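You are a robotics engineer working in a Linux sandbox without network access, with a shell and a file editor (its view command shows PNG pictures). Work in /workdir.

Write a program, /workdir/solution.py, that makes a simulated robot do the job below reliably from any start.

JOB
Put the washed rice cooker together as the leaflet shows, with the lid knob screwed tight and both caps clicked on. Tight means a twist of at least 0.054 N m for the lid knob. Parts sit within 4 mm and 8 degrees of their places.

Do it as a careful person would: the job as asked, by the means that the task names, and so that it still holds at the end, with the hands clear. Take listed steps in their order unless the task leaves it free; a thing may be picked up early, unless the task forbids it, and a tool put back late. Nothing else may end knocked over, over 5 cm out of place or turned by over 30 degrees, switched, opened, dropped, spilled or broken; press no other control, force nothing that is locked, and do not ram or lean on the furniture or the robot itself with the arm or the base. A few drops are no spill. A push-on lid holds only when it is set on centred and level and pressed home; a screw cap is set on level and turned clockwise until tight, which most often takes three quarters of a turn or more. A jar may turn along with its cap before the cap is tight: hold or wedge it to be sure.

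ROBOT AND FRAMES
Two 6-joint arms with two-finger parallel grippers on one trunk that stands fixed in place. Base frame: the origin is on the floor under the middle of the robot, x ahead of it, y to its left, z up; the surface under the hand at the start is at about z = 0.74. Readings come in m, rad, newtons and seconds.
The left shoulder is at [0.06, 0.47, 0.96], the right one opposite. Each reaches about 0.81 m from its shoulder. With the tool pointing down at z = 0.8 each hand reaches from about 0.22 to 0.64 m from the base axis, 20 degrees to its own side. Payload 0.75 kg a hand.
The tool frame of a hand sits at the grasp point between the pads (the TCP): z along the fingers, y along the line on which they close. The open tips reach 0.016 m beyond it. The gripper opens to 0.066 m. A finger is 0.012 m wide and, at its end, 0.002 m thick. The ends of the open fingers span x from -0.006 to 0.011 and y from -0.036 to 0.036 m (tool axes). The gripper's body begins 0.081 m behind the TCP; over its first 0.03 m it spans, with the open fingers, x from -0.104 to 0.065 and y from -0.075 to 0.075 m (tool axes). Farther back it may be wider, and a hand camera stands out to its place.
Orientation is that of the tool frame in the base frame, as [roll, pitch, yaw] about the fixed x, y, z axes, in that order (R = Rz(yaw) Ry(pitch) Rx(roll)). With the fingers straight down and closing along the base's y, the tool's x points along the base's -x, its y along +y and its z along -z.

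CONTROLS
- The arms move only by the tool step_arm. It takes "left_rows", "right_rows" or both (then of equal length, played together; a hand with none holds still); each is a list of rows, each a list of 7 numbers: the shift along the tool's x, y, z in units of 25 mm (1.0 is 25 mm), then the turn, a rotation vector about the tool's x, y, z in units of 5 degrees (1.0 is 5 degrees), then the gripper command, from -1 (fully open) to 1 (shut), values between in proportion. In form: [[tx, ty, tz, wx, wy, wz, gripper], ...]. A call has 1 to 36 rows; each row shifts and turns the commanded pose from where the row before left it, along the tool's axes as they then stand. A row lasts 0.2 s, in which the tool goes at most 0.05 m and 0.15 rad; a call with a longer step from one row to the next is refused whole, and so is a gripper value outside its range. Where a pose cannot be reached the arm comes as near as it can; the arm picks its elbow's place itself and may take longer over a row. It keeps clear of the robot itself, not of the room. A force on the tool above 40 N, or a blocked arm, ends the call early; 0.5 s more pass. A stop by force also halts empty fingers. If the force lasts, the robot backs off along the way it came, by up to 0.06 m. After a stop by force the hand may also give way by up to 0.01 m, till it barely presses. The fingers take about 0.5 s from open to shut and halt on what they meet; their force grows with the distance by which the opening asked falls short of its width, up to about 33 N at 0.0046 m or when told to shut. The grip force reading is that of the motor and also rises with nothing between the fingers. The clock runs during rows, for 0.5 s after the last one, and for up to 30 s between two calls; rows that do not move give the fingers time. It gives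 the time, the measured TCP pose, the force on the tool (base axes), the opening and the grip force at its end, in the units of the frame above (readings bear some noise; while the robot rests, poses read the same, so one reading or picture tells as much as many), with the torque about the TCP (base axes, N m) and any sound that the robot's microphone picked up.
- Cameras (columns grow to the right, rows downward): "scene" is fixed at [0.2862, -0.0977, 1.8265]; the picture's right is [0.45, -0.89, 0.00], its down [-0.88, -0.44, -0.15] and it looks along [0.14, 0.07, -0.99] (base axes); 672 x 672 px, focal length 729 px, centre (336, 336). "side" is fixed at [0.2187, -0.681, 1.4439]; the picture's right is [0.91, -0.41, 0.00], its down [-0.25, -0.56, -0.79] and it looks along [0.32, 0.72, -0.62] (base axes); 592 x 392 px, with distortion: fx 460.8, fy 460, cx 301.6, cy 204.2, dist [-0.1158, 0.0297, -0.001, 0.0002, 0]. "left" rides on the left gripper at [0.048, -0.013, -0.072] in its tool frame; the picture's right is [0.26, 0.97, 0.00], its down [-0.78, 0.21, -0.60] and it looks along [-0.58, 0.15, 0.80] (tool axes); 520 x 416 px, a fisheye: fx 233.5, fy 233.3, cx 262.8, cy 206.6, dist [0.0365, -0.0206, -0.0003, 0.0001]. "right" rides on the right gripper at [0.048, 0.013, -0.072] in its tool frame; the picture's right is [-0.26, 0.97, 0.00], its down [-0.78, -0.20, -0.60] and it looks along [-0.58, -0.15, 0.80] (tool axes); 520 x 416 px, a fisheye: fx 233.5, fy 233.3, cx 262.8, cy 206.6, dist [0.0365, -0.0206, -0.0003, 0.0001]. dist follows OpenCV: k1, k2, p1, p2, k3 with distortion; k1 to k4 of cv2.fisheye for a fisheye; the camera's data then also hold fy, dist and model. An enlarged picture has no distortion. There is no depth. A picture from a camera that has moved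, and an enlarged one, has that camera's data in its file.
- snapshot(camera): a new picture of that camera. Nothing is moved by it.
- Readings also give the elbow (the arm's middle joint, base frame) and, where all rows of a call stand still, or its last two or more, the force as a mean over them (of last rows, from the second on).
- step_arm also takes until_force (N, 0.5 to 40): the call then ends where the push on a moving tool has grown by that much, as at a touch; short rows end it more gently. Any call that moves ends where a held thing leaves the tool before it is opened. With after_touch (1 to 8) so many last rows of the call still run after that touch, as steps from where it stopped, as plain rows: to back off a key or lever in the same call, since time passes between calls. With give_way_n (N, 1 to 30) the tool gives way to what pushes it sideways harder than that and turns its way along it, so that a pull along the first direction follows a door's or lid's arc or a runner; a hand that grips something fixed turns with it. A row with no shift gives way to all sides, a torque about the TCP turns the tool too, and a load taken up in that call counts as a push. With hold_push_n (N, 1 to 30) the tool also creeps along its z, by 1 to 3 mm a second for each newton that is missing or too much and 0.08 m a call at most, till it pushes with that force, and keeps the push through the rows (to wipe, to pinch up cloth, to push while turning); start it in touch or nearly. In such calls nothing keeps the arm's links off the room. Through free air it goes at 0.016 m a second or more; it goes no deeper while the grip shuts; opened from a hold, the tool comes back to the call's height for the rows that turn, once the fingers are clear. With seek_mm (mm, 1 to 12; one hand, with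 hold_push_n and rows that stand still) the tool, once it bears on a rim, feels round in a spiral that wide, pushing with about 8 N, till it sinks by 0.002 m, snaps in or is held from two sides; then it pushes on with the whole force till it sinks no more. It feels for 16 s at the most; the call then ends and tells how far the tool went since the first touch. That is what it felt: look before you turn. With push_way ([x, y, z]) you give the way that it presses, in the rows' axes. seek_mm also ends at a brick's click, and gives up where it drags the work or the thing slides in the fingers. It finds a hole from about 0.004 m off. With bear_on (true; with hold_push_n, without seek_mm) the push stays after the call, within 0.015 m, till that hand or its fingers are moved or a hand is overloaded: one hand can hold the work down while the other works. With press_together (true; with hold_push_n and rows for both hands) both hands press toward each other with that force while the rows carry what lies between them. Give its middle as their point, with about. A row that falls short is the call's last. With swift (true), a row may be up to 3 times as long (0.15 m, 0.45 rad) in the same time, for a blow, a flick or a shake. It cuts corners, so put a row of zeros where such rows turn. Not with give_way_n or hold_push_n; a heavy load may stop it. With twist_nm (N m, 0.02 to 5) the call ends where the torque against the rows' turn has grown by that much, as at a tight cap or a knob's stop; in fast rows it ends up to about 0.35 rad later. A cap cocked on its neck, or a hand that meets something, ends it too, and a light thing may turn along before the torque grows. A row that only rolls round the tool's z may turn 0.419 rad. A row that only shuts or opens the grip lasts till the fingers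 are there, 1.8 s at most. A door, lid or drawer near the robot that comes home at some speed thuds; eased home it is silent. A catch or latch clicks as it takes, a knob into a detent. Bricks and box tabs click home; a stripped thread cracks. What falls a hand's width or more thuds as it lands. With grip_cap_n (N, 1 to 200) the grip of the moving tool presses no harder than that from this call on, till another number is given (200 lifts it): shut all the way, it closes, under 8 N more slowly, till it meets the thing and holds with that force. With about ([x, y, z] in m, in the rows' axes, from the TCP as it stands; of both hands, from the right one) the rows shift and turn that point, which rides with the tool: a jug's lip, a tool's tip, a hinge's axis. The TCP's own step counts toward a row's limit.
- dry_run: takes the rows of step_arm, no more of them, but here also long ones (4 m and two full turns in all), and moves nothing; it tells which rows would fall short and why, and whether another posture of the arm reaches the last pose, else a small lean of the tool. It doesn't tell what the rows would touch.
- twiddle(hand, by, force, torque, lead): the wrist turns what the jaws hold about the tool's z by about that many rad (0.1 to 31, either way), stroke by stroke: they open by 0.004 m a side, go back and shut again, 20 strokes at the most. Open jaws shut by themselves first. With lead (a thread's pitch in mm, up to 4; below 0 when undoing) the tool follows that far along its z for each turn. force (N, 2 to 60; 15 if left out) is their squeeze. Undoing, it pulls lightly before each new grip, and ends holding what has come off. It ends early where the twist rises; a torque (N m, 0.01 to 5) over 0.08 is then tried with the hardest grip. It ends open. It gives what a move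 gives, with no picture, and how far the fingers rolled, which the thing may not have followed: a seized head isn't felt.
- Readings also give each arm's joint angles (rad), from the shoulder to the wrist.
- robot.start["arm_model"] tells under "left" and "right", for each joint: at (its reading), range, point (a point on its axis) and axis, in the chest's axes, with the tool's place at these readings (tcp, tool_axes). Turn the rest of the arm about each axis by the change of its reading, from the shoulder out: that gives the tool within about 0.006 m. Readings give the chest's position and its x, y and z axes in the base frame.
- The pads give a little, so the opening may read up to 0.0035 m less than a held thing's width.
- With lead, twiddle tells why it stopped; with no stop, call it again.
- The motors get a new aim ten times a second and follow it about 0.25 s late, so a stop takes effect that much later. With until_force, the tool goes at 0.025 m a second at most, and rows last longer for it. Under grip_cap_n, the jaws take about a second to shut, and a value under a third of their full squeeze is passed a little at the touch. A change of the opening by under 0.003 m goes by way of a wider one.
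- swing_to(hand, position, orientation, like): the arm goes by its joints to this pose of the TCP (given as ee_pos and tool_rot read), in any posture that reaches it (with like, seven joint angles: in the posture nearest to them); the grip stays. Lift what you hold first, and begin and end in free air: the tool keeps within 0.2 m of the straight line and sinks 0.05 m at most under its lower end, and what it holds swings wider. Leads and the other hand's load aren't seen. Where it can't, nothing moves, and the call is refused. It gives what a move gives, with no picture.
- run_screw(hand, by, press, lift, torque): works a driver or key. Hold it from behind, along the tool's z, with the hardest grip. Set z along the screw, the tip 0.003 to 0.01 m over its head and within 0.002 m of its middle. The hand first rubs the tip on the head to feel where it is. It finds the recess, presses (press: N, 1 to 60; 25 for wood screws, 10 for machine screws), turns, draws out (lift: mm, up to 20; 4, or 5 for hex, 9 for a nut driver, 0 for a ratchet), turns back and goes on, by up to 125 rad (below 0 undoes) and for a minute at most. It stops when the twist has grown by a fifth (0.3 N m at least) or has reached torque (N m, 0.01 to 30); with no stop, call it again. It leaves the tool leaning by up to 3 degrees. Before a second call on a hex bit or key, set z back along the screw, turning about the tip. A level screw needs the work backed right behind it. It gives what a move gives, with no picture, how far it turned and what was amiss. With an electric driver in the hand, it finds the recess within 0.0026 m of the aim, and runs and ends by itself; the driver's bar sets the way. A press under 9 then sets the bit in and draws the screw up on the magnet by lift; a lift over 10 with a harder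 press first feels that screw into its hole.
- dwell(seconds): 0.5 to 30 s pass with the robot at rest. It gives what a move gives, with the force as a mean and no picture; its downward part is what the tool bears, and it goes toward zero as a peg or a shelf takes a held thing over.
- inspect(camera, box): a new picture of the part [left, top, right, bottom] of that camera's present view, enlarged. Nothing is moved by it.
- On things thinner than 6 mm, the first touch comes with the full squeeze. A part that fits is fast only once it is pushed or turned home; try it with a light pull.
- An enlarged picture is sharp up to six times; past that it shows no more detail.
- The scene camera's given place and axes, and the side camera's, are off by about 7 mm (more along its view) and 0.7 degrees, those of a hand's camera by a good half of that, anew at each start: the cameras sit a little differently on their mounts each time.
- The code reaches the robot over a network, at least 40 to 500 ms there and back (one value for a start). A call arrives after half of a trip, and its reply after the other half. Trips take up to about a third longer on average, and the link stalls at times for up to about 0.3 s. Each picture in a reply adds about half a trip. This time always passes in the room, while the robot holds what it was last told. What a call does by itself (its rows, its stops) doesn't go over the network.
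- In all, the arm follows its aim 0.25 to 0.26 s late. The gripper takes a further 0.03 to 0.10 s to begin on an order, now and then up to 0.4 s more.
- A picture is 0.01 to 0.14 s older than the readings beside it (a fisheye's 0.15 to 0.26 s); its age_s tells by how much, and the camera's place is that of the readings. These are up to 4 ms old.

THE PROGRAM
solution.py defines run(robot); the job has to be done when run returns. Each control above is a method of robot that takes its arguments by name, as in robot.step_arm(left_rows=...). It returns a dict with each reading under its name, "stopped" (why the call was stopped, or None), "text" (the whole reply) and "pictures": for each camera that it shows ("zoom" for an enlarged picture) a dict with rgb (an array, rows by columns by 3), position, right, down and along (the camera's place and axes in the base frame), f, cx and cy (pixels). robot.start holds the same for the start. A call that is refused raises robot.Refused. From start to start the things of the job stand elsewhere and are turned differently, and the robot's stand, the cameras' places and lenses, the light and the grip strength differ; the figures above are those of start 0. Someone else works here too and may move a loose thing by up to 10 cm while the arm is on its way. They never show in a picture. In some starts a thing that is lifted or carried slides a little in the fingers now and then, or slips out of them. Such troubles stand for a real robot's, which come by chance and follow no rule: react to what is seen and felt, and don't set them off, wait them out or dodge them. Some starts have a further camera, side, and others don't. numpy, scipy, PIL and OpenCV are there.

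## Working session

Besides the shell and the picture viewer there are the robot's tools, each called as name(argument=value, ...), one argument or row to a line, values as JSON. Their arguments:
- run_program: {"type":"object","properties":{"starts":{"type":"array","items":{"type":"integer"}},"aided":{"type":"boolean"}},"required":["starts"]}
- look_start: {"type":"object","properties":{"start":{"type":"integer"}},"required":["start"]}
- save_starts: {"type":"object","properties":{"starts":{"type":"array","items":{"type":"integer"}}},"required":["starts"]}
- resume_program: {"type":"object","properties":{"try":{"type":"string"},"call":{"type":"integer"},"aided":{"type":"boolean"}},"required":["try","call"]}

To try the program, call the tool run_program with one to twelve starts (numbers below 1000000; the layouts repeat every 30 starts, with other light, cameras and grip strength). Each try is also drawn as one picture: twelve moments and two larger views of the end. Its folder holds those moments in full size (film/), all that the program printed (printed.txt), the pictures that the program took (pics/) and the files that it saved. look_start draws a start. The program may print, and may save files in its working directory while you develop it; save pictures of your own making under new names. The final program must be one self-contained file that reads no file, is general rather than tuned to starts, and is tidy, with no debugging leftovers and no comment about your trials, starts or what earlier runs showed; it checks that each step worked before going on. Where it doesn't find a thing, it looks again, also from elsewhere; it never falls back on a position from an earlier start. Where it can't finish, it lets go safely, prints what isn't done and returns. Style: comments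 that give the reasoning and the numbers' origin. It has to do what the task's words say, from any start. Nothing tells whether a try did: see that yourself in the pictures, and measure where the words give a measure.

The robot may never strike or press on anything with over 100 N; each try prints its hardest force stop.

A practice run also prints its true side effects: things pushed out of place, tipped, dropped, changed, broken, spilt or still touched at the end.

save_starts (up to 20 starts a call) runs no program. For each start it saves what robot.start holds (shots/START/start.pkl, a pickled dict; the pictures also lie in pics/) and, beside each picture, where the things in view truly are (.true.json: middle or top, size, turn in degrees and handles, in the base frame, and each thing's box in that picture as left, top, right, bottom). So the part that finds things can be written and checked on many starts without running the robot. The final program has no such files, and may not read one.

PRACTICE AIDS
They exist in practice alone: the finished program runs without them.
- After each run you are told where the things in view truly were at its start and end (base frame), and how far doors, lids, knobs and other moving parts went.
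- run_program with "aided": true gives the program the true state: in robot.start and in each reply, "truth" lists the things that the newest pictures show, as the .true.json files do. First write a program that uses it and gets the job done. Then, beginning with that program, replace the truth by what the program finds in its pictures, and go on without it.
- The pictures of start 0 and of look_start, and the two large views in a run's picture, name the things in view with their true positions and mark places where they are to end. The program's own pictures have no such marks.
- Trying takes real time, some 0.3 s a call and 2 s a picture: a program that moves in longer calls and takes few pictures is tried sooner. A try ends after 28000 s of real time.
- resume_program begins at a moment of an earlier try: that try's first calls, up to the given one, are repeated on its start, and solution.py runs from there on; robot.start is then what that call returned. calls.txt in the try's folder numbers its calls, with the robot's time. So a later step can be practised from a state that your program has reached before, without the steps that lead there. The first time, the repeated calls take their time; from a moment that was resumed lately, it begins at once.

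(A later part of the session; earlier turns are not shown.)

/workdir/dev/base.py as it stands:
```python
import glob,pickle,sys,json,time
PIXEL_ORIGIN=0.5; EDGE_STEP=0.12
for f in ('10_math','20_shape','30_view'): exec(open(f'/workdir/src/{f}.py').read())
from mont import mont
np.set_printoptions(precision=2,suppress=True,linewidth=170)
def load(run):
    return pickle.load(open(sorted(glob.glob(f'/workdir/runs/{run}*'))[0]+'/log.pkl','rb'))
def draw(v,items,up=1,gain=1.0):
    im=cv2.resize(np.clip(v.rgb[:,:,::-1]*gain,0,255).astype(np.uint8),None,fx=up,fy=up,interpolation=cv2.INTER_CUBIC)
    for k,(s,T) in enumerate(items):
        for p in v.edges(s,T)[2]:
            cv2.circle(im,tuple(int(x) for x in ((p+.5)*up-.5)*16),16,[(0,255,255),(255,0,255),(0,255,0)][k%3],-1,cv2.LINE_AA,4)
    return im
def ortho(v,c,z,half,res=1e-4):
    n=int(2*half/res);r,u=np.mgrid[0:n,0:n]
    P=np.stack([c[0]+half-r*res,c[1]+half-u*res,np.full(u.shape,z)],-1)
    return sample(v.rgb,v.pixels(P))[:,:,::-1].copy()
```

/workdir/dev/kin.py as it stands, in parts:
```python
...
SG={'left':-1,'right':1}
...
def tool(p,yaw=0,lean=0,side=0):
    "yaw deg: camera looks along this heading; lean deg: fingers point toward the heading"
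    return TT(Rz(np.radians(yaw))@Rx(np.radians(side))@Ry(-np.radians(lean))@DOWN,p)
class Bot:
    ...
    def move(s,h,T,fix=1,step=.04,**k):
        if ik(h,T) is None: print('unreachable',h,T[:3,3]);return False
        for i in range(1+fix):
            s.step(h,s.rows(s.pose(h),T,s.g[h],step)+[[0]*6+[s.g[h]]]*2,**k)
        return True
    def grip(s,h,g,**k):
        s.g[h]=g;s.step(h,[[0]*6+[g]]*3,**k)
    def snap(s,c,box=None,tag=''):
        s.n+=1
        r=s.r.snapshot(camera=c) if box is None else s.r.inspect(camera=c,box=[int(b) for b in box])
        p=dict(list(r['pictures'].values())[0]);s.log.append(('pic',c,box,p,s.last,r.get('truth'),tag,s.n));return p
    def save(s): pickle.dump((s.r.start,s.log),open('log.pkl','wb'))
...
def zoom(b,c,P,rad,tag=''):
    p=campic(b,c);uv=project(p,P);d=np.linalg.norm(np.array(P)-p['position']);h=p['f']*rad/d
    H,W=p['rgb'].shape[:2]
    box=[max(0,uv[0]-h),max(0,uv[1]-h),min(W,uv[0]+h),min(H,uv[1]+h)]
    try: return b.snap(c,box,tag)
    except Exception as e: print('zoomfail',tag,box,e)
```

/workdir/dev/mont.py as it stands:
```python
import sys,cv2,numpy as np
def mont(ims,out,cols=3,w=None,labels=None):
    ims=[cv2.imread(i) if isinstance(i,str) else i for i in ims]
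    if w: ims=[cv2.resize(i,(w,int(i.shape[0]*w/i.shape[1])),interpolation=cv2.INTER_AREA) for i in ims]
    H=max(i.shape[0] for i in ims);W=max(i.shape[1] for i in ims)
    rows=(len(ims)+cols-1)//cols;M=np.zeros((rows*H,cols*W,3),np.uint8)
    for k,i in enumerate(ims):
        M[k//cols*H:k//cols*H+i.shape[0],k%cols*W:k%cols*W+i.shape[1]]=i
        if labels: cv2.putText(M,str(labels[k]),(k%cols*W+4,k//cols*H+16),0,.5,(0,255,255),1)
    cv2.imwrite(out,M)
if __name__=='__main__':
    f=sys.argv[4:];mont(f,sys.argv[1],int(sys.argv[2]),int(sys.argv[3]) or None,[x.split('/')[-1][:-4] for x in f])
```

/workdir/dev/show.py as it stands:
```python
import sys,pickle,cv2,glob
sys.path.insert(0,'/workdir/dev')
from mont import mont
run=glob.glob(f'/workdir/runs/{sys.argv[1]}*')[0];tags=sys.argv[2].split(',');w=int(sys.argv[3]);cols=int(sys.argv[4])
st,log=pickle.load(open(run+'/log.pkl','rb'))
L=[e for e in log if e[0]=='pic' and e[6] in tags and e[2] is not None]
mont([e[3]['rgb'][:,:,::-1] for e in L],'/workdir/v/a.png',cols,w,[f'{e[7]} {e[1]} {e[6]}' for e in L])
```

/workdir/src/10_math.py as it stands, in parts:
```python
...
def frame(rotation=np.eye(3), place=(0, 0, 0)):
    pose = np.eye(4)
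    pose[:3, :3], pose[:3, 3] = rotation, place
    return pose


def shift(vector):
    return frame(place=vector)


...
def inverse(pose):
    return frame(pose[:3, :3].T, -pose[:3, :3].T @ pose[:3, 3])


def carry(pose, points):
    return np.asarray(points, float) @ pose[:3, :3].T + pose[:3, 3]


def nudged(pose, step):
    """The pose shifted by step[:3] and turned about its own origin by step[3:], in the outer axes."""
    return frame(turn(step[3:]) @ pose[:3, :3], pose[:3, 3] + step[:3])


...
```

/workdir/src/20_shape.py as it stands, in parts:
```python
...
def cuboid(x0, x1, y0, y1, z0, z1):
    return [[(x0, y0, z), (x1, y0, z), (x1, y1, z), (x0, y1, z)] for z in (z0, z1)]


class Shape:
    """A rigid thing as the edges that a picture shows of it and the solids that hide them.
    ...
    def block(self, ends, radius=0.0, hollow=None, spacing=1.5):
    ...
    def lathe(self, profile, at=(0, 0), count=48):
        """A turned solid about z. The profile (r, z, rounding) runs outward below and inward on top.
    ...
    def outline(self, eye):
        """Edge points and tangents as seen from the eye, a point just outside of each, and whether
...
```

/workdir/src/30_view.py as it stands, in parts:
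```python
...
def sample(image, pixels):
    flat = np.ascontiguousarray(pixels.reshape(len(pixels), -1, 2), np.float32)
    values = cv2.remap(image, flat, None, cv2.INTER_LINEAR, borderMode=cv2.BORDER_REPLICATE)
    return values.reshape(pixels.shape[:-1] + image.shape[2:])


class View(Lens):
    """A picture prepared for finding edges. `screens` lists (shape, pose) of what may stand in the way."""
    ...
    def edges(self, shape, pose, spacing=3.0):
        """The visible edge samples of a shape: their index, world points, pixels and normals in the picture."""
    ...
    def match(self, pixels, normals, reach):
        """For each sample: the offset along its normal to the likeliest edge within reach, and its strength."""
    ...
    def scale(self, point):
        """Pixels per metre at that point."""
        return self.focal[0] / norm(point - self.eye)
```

View /workdir/v/a.png

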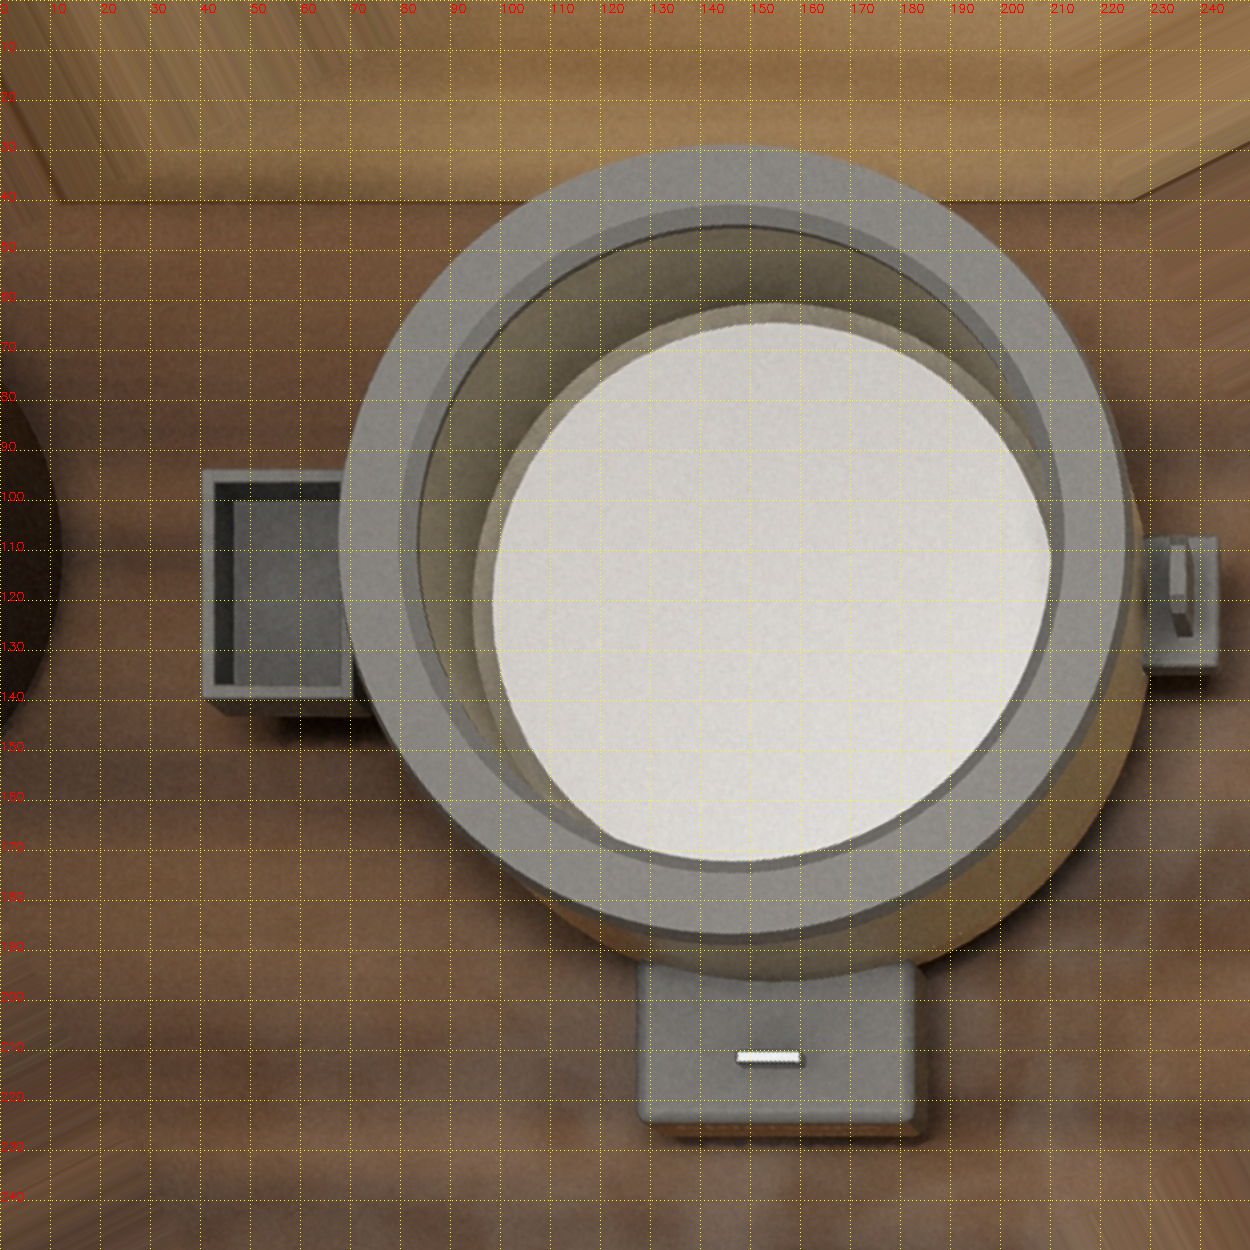

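```bash
cd /workdir; cat >> src/30_view.py <<'EOF'

class Fit:
    """A pose found in pictures: how well the edges agree (0 to 1) and what they tell of it (an inverse covariance)."""

    def __init__(self, pose, score, info, count):
        self.pose, self.score, self.info, self.count = pose, score, info, count


def refine(views, shape, pose, spread, reaches=(12, 8, 5, 3, 3), anchor=None):
    """Moves a shape onto the edges in the views. `spread` is the doubt (3 shifts, 3 turns) about the anchor pose."""
    anchor = pose if anchor is None else anchor
    prior = np.diag(np.asarray(spread, float) ** -2)
    info, weight = np.zeros((6, 6)), np.zeros(0)
    for reach in reaches:
        rows = []
        for view in views:
            _, world, pixels, normals = view.edges(shape, pose)
            if len(world):
                rows.append((view.rates(world, normals, pose[:3, 3]), *view.match(pixels, normals, reach)))
        if not rows:
            return Fit(pose, 0.0, info, 0)
        rates, offsets, strength = (np.concatenate(column) for column in zip(*rows))
        step, pull = np.zeros(6), prior @ gap(pose, anchor)
        for width in (1.0, 0.6, 0.4, 0.3, 0.3):
            weight = strength / (1 + ((offsets - rates @ step) / max(width * reach, 1.2)) ** 2) ** 2
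            # Neighbouring samples share their error, so all of them count as some 40 with a pixel of noise.
            trust = weight * min(1, 80 / len(weight)) / max(1, reach / 5) ** 2
            info = rates.T @ (rates * trust[:, None])
            step = np.linalg.solve(info + prior, rates.T @ (offsets * trust) + pull)
        pose = nudged(pose, step)
    return Fit(pose, weight.mean(), info, len(weight))


def slides(view, shape, pose, radius, count=3, level=False):
    """The best few poses among shifts of up to `radius` across the view (or along the level, as on a table)."""
    _, world, pixels, normals = view.edges(shape, pose, spacing=6)
    if len(world) < 6:
        return []
    keep = np.unique(np.linspace(0, len(world) - 1, 160).astype(int))
    middle = world.mean(0)
    span = max(radius * view.scale(middle), 4)
    pitch = max(span / 24, 2.0)
    ticks = np.arange(-int(span / pitch), int(span / pitch) + 1) * pitch
    moves = np.stack(np.meshgrid(ticks, ticks), -1)
    blur = 1.5 if pitch < 3 else 3.0 if pitch < 6 else 5.0
    worth = view.strength(pixels[keep, None, None] + moves, normals[keep], blur).mean(0)
    peaks = np.argwhere(worth >= cv2.dilate(worth, np.ones((3, 3))))
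    peaks = peaks[np.argsort(-worth[tuple(peaks.T)])[:count]]
    basis = np.array([X, Y]) if level else np.linalg.svd((middle - view.eye)[None])[2][1:]
    rate = (view.pixels(middle + 1e-4 * basis) - view.pixels(middle)) / 1e-4
    return [(worth[tuple(p)], shift(moves[tuple(p)] @ np.linalg.inv(rate) @ basis) @ pose) for p in peaks]


def locate(views, shape, guesses, spread, radius, count=3, level=False):
    """The best fit of a shape near any of the guessed poses. The search runs in the first view."""
    starts = [s for guess in guesses for s in slides(views[0], shape, guess, radius, count, level)]
    starts = [pose for _, pose in sorted(starts, key=lambda s: -s[0])[:count]] or guesses[:1]
    fits = [refine(views, shape, start, spread, (14, 9, 6, 4)) for start in starts]
    best = max(fits, key=lambda f: f.score)
    return refine(views, shape, best.pose, spread, (5, 3, 3), anchor=starts[fits.index(best)])

EOF
cat > dev/ba.py <<'EOF'
from base import *
def ba(make,par,groups,free,iters=(8,6,4,3,3),psig=3.,verbose=True):
    """groups: list of dict(views, pose, anchor, spread)"""
    par=dict(par);p0=dict(par)
    for reach in iters:
        S=make(par);Sp=[make({**par,k:par[k]+0.004}) for k in free]
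        n=len(free);N=n+6*len(groups);A=[];B=[];W=[]
        for gi,g in enumerate(groups):
            for v in g['views']:
                idx,w,px,nr=v.edges(S,g['pose'])
                if not len(idx): continue
                off,st=v.match(px,nr,reach);J=np.zeros((len(idx),N));J[:,n+6*gi:n+6*gi+6]=v.rates(w,nr,g['pose'][:3,3])
                eye=carry(inverse(g['pose']),v.eye);m=len(S.outline(eye)[0])
                for k,s in enumerate(Sp):
                    o=s.outline(eye)[0]
                    if len(o)==m: J[:,k]=np.clip(dot(v.pixels(carry(g['pose'],o[idx]))-px,nr)/0.004,-40,40)
                A.append(J);B.append(off);W.append(st)
        A=np.vstack(A);B=np.concatenate(B);W=np.concatenate(W)
        pr=np.r_[np.full(n,psig**-2),np.concatenate([np.array(g['spread'])**-2. for g in groups])]
        pull=pr*np.r_[[p0[k]-par[k] for k in free],np.concatenate([gap(g['pose'],g['anchor']) for g in groups])]
        x=np.zeros(N)
        for wd in (1,.6,.4,.3,.3):
            w=W/(1+((B-A@x)/max(wd*reach,1.))**2)**2*.3
            H=A.T@(A*w[:,None])+np.diag(pr);x=np.linalg.solve(H,A.T@(B*w)+pull)
        for k,d in zip(free,x): par[k]+=d
        for gi,g in enumerate(groups): g['pose']=nudged(g['pose'],x[n+6*gi:n+6*gi+6])
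    sd=np.sqrt(np.diag(np.linalg.inv(H)))
    if verbose: print('score',w.mean()/.3,' '.join(f'{k}={par[k]:.2f}({s:.2f})' for k,s in zip(free,sd)))
    return par
def box(x0,x1,y0,y1,z0,z1): return cuboid(x0,x1,y0,y1,z0,z1)
EOF
cat > t3.py <<'EOF'
import sys;sys.path.insert(0,'dev')
from ba import *
st,log=load('006')
P={e[7]:e for e in log if e[0]=='pic'}
from types import SimpleNamespace as NS
def make(p):
    p=NS(**p);s=Shape()
    s.lathe([(0,6),(p.R-4,6),(p.R,p.zb),(p.R,p.z1,0),(p.r2,105,0),(p.r3,105,0),(p.r4,p.z4,0),(p.r4,p.zf),(p.rp,p.zf,0),(0,p.zf)],count=160)
    s.block(box(-p.px,-70,-p.py,p.py,p.pz0,p.pz),2)
    s.block(box(-p.bx-p.bt,-p.bx+p.bt,-p.bw,p.bw,p.pz,p.bz),0.3,spacing=1)
    s.block(box(-p.tx,p.tx,p.ty0,p.ty1,p.tz0,p.tz),0.4,hollow=box(-p.tx+p.tw,p.tx-p.tw,p.ty0+p.tw,p.ty1-p.tw,p.tf,p.tz))
    s.block(box(-p.sx,p.sx,-p.sy,-76,p.sz0,p.sz),.8)
    poly=[(-p.gw,p.sz),(p.gw,p.sz),(p.gw,p.gz-p.gc),(p.gw-p.gd,p.gz),(-p.gw+p.gd,p.gz),(-p.gw,p.gz-p.gc)]
    s.block([[(x,-p.gy+d,z) for x,z in poly] for d in (-p.gt,p.gt)],0.3,spacing=1)
    return s
par=dict(R=80,zb=16,z1=101,r2=78.2,r3=66.4,r4=63,z4=101,zf=40,rp=60,px=110,py=29,pz0=15,pz=45,bx=96,bt=1.2,bw=7,bz=55,tx=23.5,ty0=82,ty1=115,tz0=48,tz=68,tw=2.5,tf=51,sx=14,sy=96,sz0=40,sz=50,gw=8,gz=78,gc=3,gd=3,gy=87,gt=1.5)
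try: par=json.load(open('dev/cooker.json'))
except: pass
T=shift([.516,.054,.75]);S=make(par)
G=[]
sp=[.01]*3+[.012]*3
for ids in [(21,23,25,27),(22,24,28),(91,92),(96,97),(101,102),(106,107),(127,128)]:
    vs=[View(P[i][3]) for i in ids];hand=len(ids)==2
    spr=np.array(sp)*(4 if hand else 1)
    f=locate(vs[:1],S,[T],spr,.035 if hand else .025);f2=refine(vs,S,f.pose,spr,(25,15,10,6,4))
    print(ids,round(f.score,2),round(f2.score,2),gap(T,f2.pose)*[1e3,1e3,1e3,57,57,57])
    G.append(dict(views=vs,pose=f2.pose,anchor=T,spread=spr))
ims=[draw(v,[(S,g['pose'])]) for g in G for v in g['views']]
mont([ims[i] for i in (0,4,5,6,9,10,11,12,14,16,17,18)],'v/a.png',4,450)
EOF
python3 t3.py
```

```text
(21, 23, 25, 27) 0.43 0.38 [  5.14 -16.98   1.48  -0.46  -0.3    0.13]
(22, 24, 28) 0.39 0.3 [ 6.27 -4.05  9.82  0.58 -0.29 -0.21]
(91, 92) 0.3 0.29 [  4.49 -15.35   3.64  -0.12  -2.79  -3.78]
(96, 97) 0.26 0.27 [ -3.41 -18.75   3.85   0.52  -0.61  -4.56]
(101, 102) 0.28 0.3 [-2.94 -0.02 -5.26  1.25 -2.81 -3.71]
(106, 107) 0.27 0.22 [-0.5  -4.97 -1.37  0.77 -2.58  2.1 ]
(127, 128) 0.29 0.22 [-1.28  6.59 -1.5   1.45 -0.85  1.  ]Traceback (most recent call last):
  File "/workdir/t3.py", line 29, in <module>
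    mont([ims[i] for i in (0,4,5,6,9,10,11,12,14,16,17,18)],'v/a.png',4,450)
          ~~~^^^
IndexError: list index out of range
```

View /workdir/v/a.png

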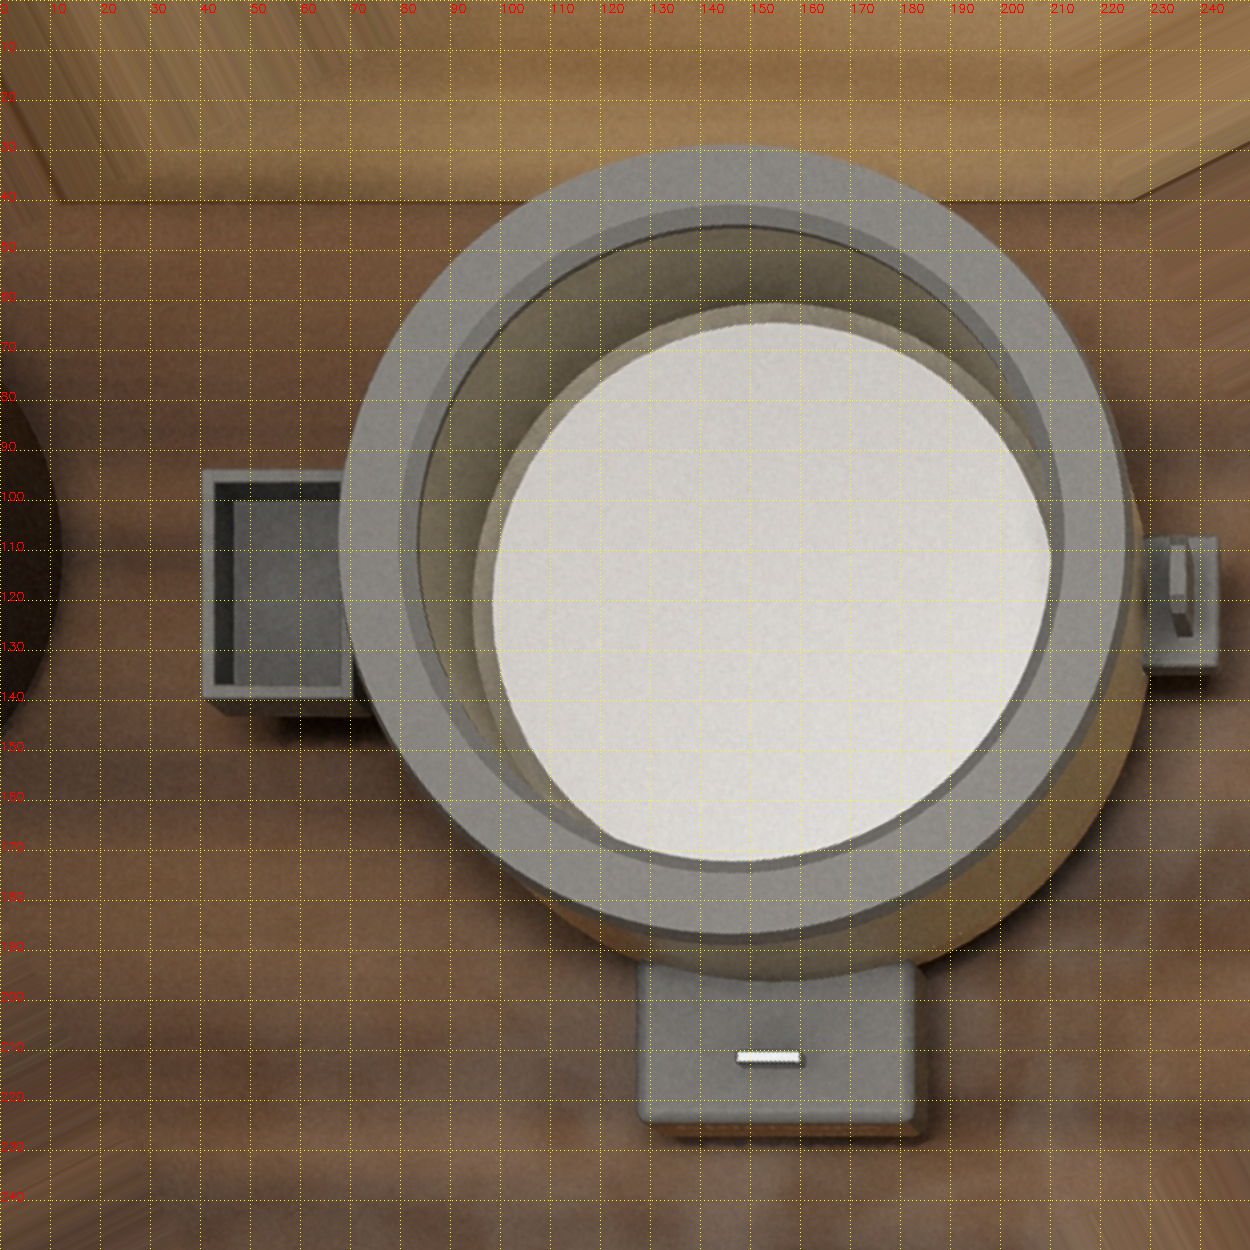

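```bash
cd /workdir; python3 - <<'EOF'
s=open('t3.py').read()
s=s[:s.index('ims=[draw')]+'''
free=[k for k in par if k not in('px','zb')]
par=ba(make,par,G,free,(20,20,14,10,8,6,4,3,3),psig=4);S=make(par)
json.dump(par,open('dev/cooker.json','w'))
ims=[draw(v,[(S,g['pose'])]) for g in G for v in g['views']]
mont([ims[i] for i in (0,4,6,9,10,12,14,16)],'v/a.png',4,450)
'''
open('t3.py','w').write(s)
EOF
time python3 t3.py
```

```text
(21, 23, 25, 27) 0.43 0.38 [  5.14 -16.98   1.48  -0.46  -0.3    0.13]
(22, 24, 28) 0.39 0.3 [ 6.27 -4.05  9.82  0.58 -0.29 -0.21]
(91, 92) 0.3 0.29 [  4.49 -15.35   3.64  -0.12  -2.79  -3.78]
(96, 97) 0.26 0.27 [ -3.41 -18.75   3.85   0.52  -0.61  -4.56]
(101, 102) 0.28 0.3 [-2.94 -0.02 -5.26  1.25 -2.81 -3.71]
(106, 107) 0.27 0.22 [-0.5  -4.97 -1.37  0.77 -2.58  2.1 ]
(127, 128) 0.29 0.22 [-1.28  6.59 -1.5   1.45 -0.85  1.  ]
score 0.42927958860411286 R=80.26(0.07) z1=98.88(0.12) r2=78.90(0.07) r3=66.78(0.06) r4=63.87(0.06) z4=101.73(0.14) zf=47.85(0.30) rp=59.63(0.10) py=30.25(0.05) pz0=17.09(0.21) pz=41.86(0.17) bx=96.31(0.08) bt=0.80(0.05) bw=6.99(0.11) bz=51.05(0.21) tx=23.99(0.04) ty0=84.62(0.11) ty1=116.72(0.12) tz0=46.31(0.29) tz=65.43(0.17) tw=2.83(0.05) tf=49.56(0.27) sx=14.07(0.06) sy=94.97(0.11) sz0=40.38(0.22) sz=49.48(0.18) gw=7.90(0.06) gz=77.74(0.19) gc=4.06(0.35) gd=2.76(0.18) gy=87.82(0.09) gt=1.80(0.05)
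real	0m9.069s
user	0m9.710s
sys	0m0.550s
```

View /workdir/v/a.png

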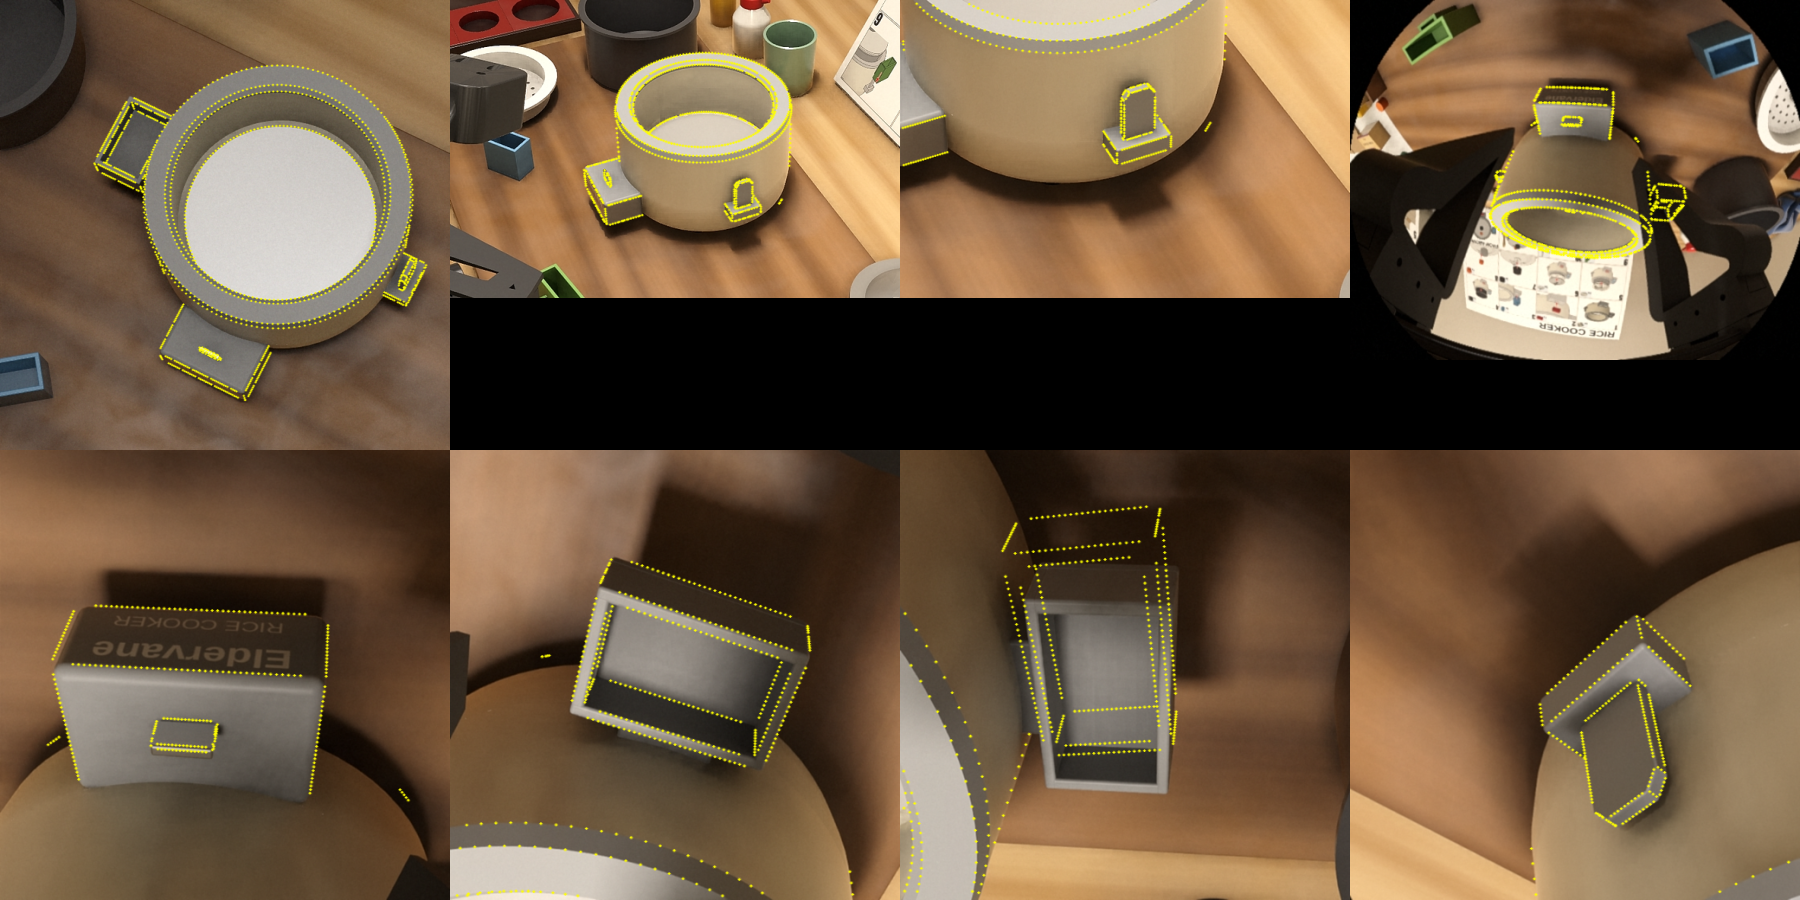

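```bash
cd /workdir; cat > solution.py <<'EOF'
import sys;sys.path.insert(0,'/workdir/dev')
from kin import *
def run(robot):
    b=Bot(robot)
    b.move('right',tool([.25,-.3,1.1],45),0)
    b.move('left',tool([.45,.1,1.08],-30,40),0)
    b.move('right',tool([.45,-.25,1.08],10,40),0)
    for h in SG:
        for g in (-1,-.3,.3,1):
            b.grip(h,g);b.grip(h,g);b.snap(h,tag='fing');b.snap(h,[150,90,380,320],tag='fing');print(b.last[h+'_width'],b.last[h+'_grasp_force'])
        b.grip(h,-1)
    # right hand looks at the left
    b.move('right',tool([.35,-.2,1.12],80,50),0)
    for T in (tool([.42,.05,1.05],0),tool([.42,.05,1.05],-90),tool([.42,.05,1.05],-170),tool([.42,.05,1.1],-50,60),tool([.42,.05,1.1],0,80)):
        b.move('left',T,1)
        P=(b.pose('left')@[0,0,-.07,1])[:3]
        for c in ('right','side','scene'): zoom(b,c,P,.13,'body')
        zoom(b,'right',b.pose('left')[:3,3],.05,'tips')
    b.save()
EOF
```

```text
(no output)
```

run_program(
  starts=[1],
  aided=true,
)

```text
start 1: the program ran to its end; ended at 45 s after 62 calls; force stops 0; side effects: none; picture: runs/007_start1/film.png
truly, at the start (base frame, m): inner pot middle [0.586, 0.279, 0.789], turned -90.0 degrees; steam basket middle [0.367, 0.26, 0.768], turned 88.0 degrees; cooker lid middle [0.619, -0.143, 0.769], turned -80.0 degrees; drip cup middle [0.35, 0.136, 0.769], turned 101.0 degrees; paddle holder middle [0.499, -0.248, 0.771], turned 86.0 degrees; rice paddle middle [0.406, -0.222, 0.824], turned -90.0 degrees; lid knob middle [0.324, -0.206, 0.756], turned -74.0 degrees; vent cap middle [0.506, -0.089, 0.757], turned -121.0 degrees; switch cap middle [0.33, 0.081, 0.754], turned 55.0 degrees; tamari flask middle [0.366, -0.355, 0.756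], turned -87.0 degrees; mirin flask middle [0.441, -0.355, 0.756], turned -94.0 degrees; walnut board middle [0.501, 0.054, 0.761], turned -90.0 degrees; rice cooker middle [0.551, 0.065, 0.802], turned -90.0 degrees; starch packet middle [0.521, -0.353, 0.758], turned -85.0 degrees; sesame tin middle [0.606, -0.31, 0.759], turned -82.0 degrees
truly, at the end (base frame, m): inner pot middle [0.586, 0.279, 0.789], turned -90.0 degrees; steam basket middle [0.367, 0.26, 0.768], turned 88.0 degrees; cooker lid middle [0.619, -0.143, 0.769], turned -80.0 degrees; drip cup middle [0.35, 0.136, 0.769], turned 101.0 degrees; paddle holder middle [0.499, -0.248, 0.771], turned 86.0 degrees; rice paddle middle [0.406, -0.222, 0.824], turned -90.0 degrees; lid knob middle [0.324, -0.206, 0.756], turned -74.0 degrees; vent cap middle [0.506, -0.089, 0.757], turned -121.0 degrees; switch cap middle [0.33, 0.081, 0.754], turned 55.0 degrees; rice cooker middle [0.551, 0.065, 0.802], turned -90.0 degrees; walnut board middle [0.501, 0.054, 0.761], turned -90.0 degrees; tamari flask middle [0.366, -0.355, 0.756], turned -87.0 degrees; mirin flask middle [0.441, -0.355, 0.756], turned -94.0 degrees; starch packet middle [0.521, -0.353, 0.758], turned -85.0 degrees
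truly, parts that move: brown carton left bottom flap turns from 90 (shut) to 0 (open) degrees: 0 at the start, 0 to 0 on the way, 0 at the end
0.066 0.1
0.043 0.0
0.023 0.0
0.0 25.5
0.066 0.0
0.043 0.0
0.023 0.2
0.0 25.8
unreachable left [0.42 0.05 1.05]
unreachable left [0.42 0.05 1.05]
unreachable left [0.42 0.05 1.05]
```

```bash
cd /workdir; python3 dev/show.py 007 'fing' 400 4; cp v/a.png v/b.png;  python3 dev/show.py 007 'body,tips' 380 4
```

```text
(no output)
```

View /workdir/v/b.png

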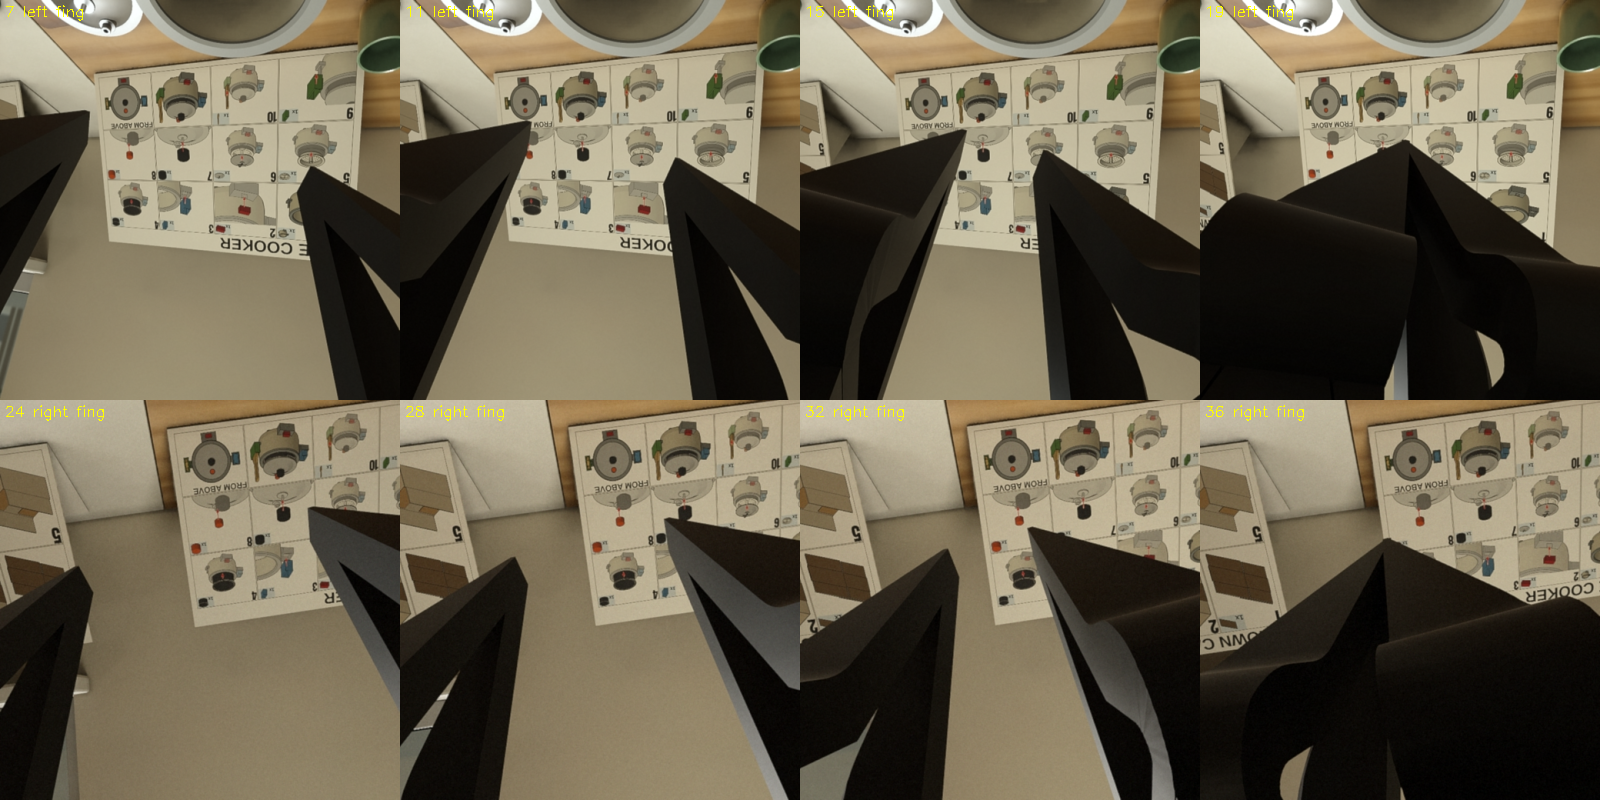

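View /workdir/v/a.png

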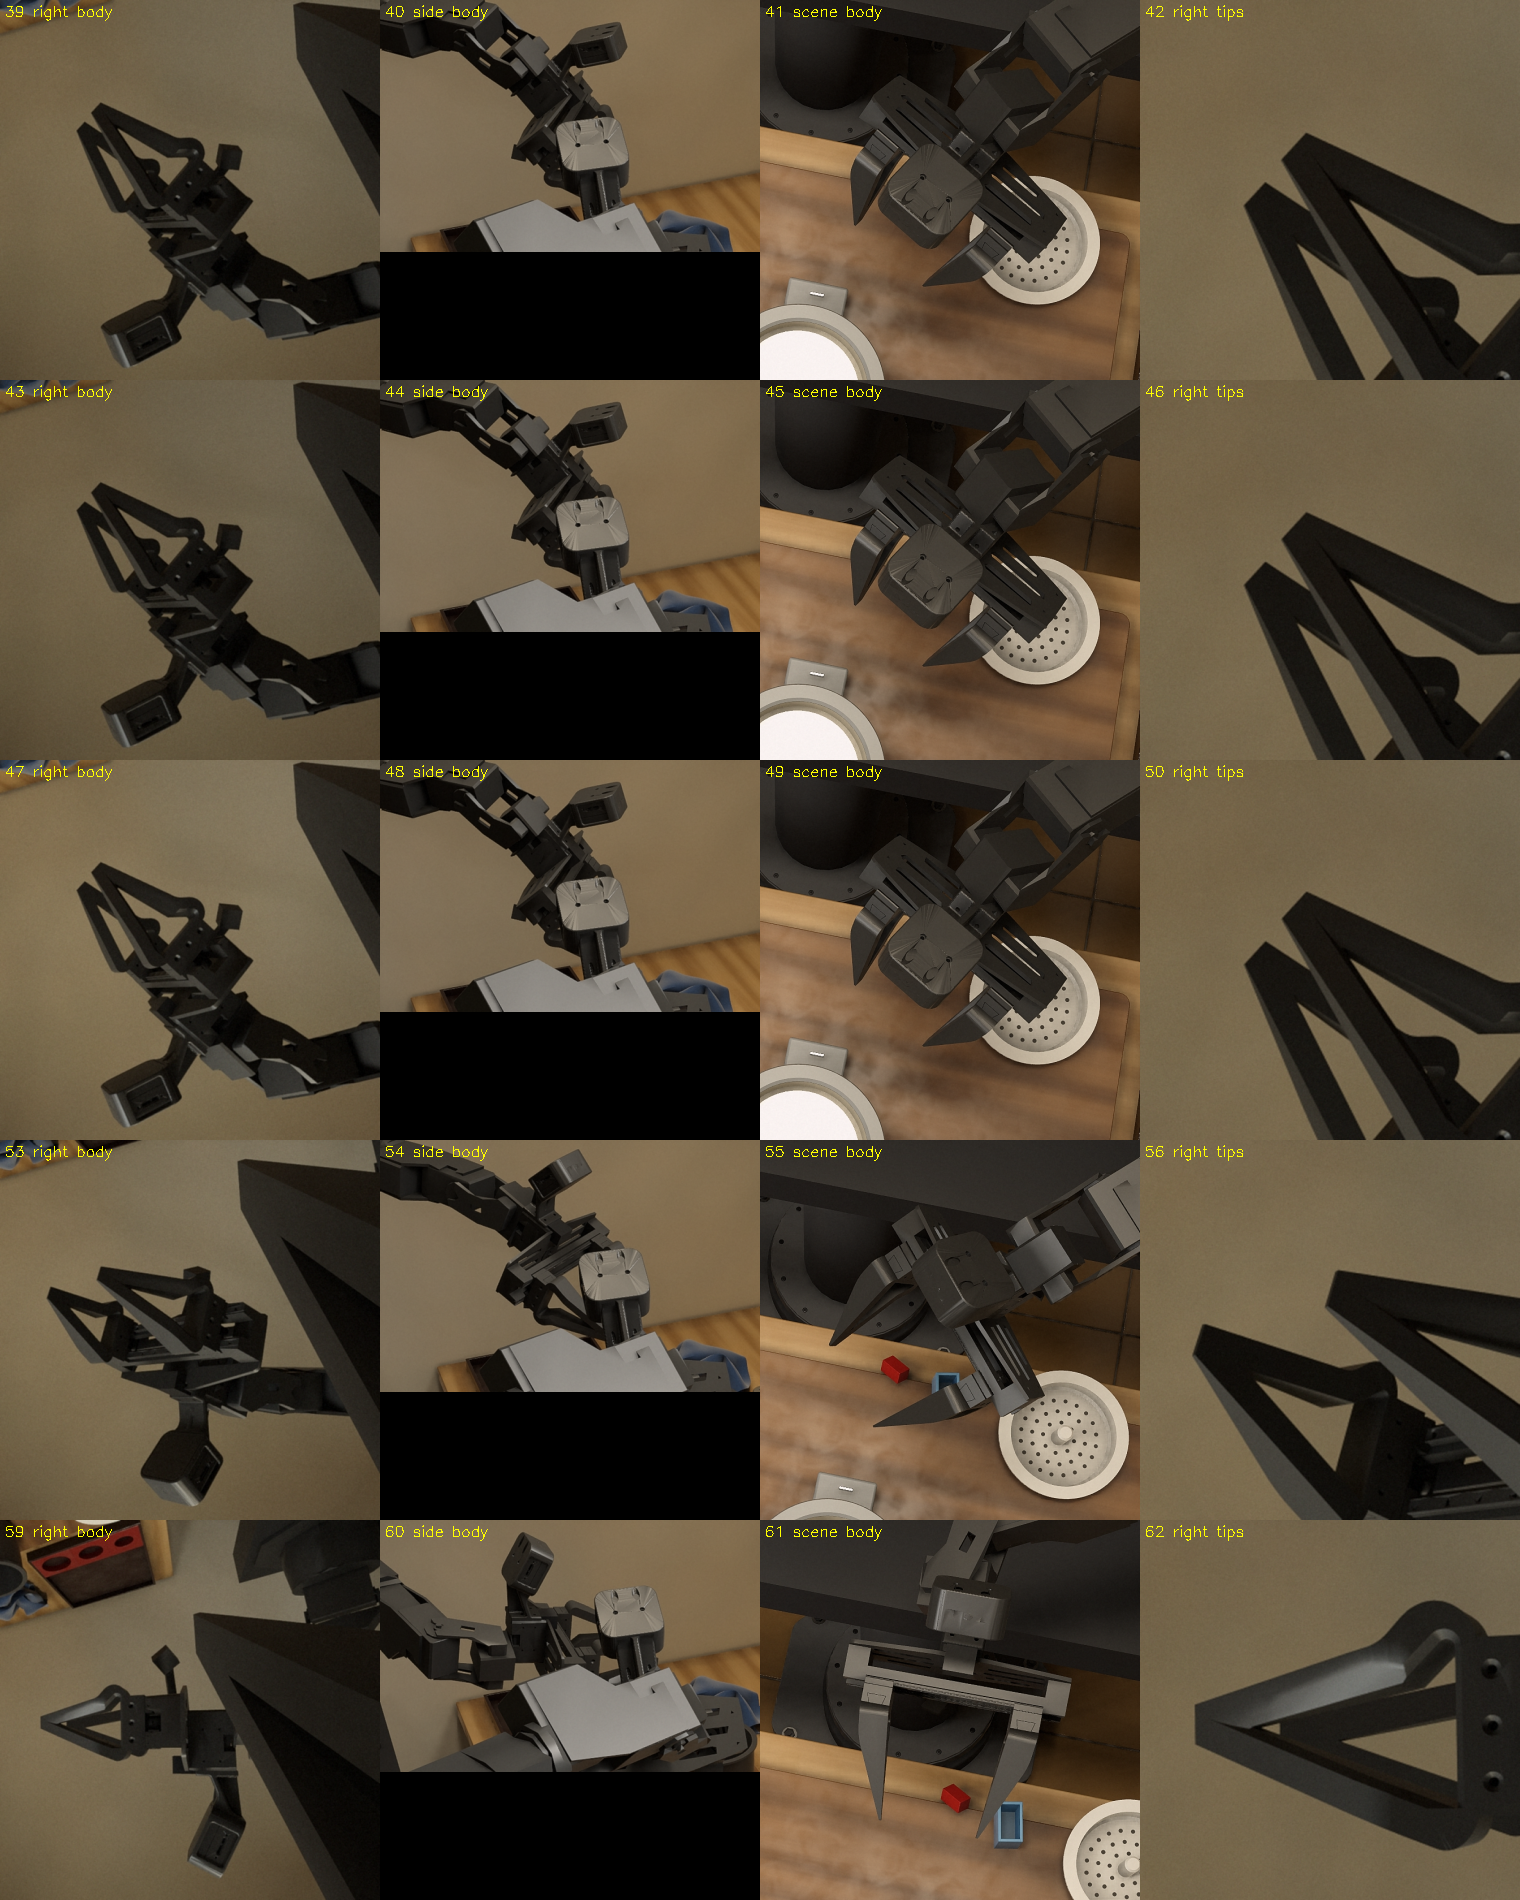

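```bash
cd /workdir; cat >> dev/base.py <<'EOF'
def rpose(r,h): return frame(Rotation.from_euler('xyz',r[h+'_tool_rot']).as_matrix(),r[h+'_ee_pos'])
def plane(v,T,o,a,b,ra,rb,k=4,gain=2.,grid=10):
    A,B=np.meshgrid(np.arange(ra[0]*k,ra[1]*k)/k,np.arange(rb[0]*k,rb[1]*k)/k)
    P=carry(T,(np.array(o)+A[...,None]*a+B[...,None]*b)*MM)
    im=np.clip(sample(v.rgb,v.pixels(P))[:,:,::-1]*gain,0,255).astype(np.uint8).copy()
    for x in range(ra[0],ra[1],grid): im[::4,(x-ra[0])*k]=(0,255,255);cv2.putText(im,str(x),((x-ra[0])*k,10),0,.33,(0,0,255))
    for x in range(rb[0],rb[1],grid): im[(x-rb[0])*k,::4]=(0,255,255);cv2.putText(im,str(x),(0,(x-rb[0])*k+4),0,.33,(0,0,255))
    return im
EOF
cat > t4.py <<'EOF'
import sys;sys.path.insert(0,'dev')
from ba import *
st,log=load('007')
P={e[7]:e for e in log if e[0]=='pic'}
ims=[]
for i,o,a,b,ra,rb,k in [(59,(0,-5,0),Z,X,(-170,40),(-130,80),4),(61,(-10,0,0),Z,Y,(-170,40),(-100,110),4)]:
    v=View(P[i][3]);T=rpose(P[i][4],'left');print(carry(inverse(T),v.eye))
    ims.append(plane(v,T,o,a,b,ra,rb,k))
mont(ims,'v/a.png',2)
EOF
python3 t4.py
```

```text
[-0.01 -0.33 -0.1 ]
[-0.74 -0.    0.05]
```

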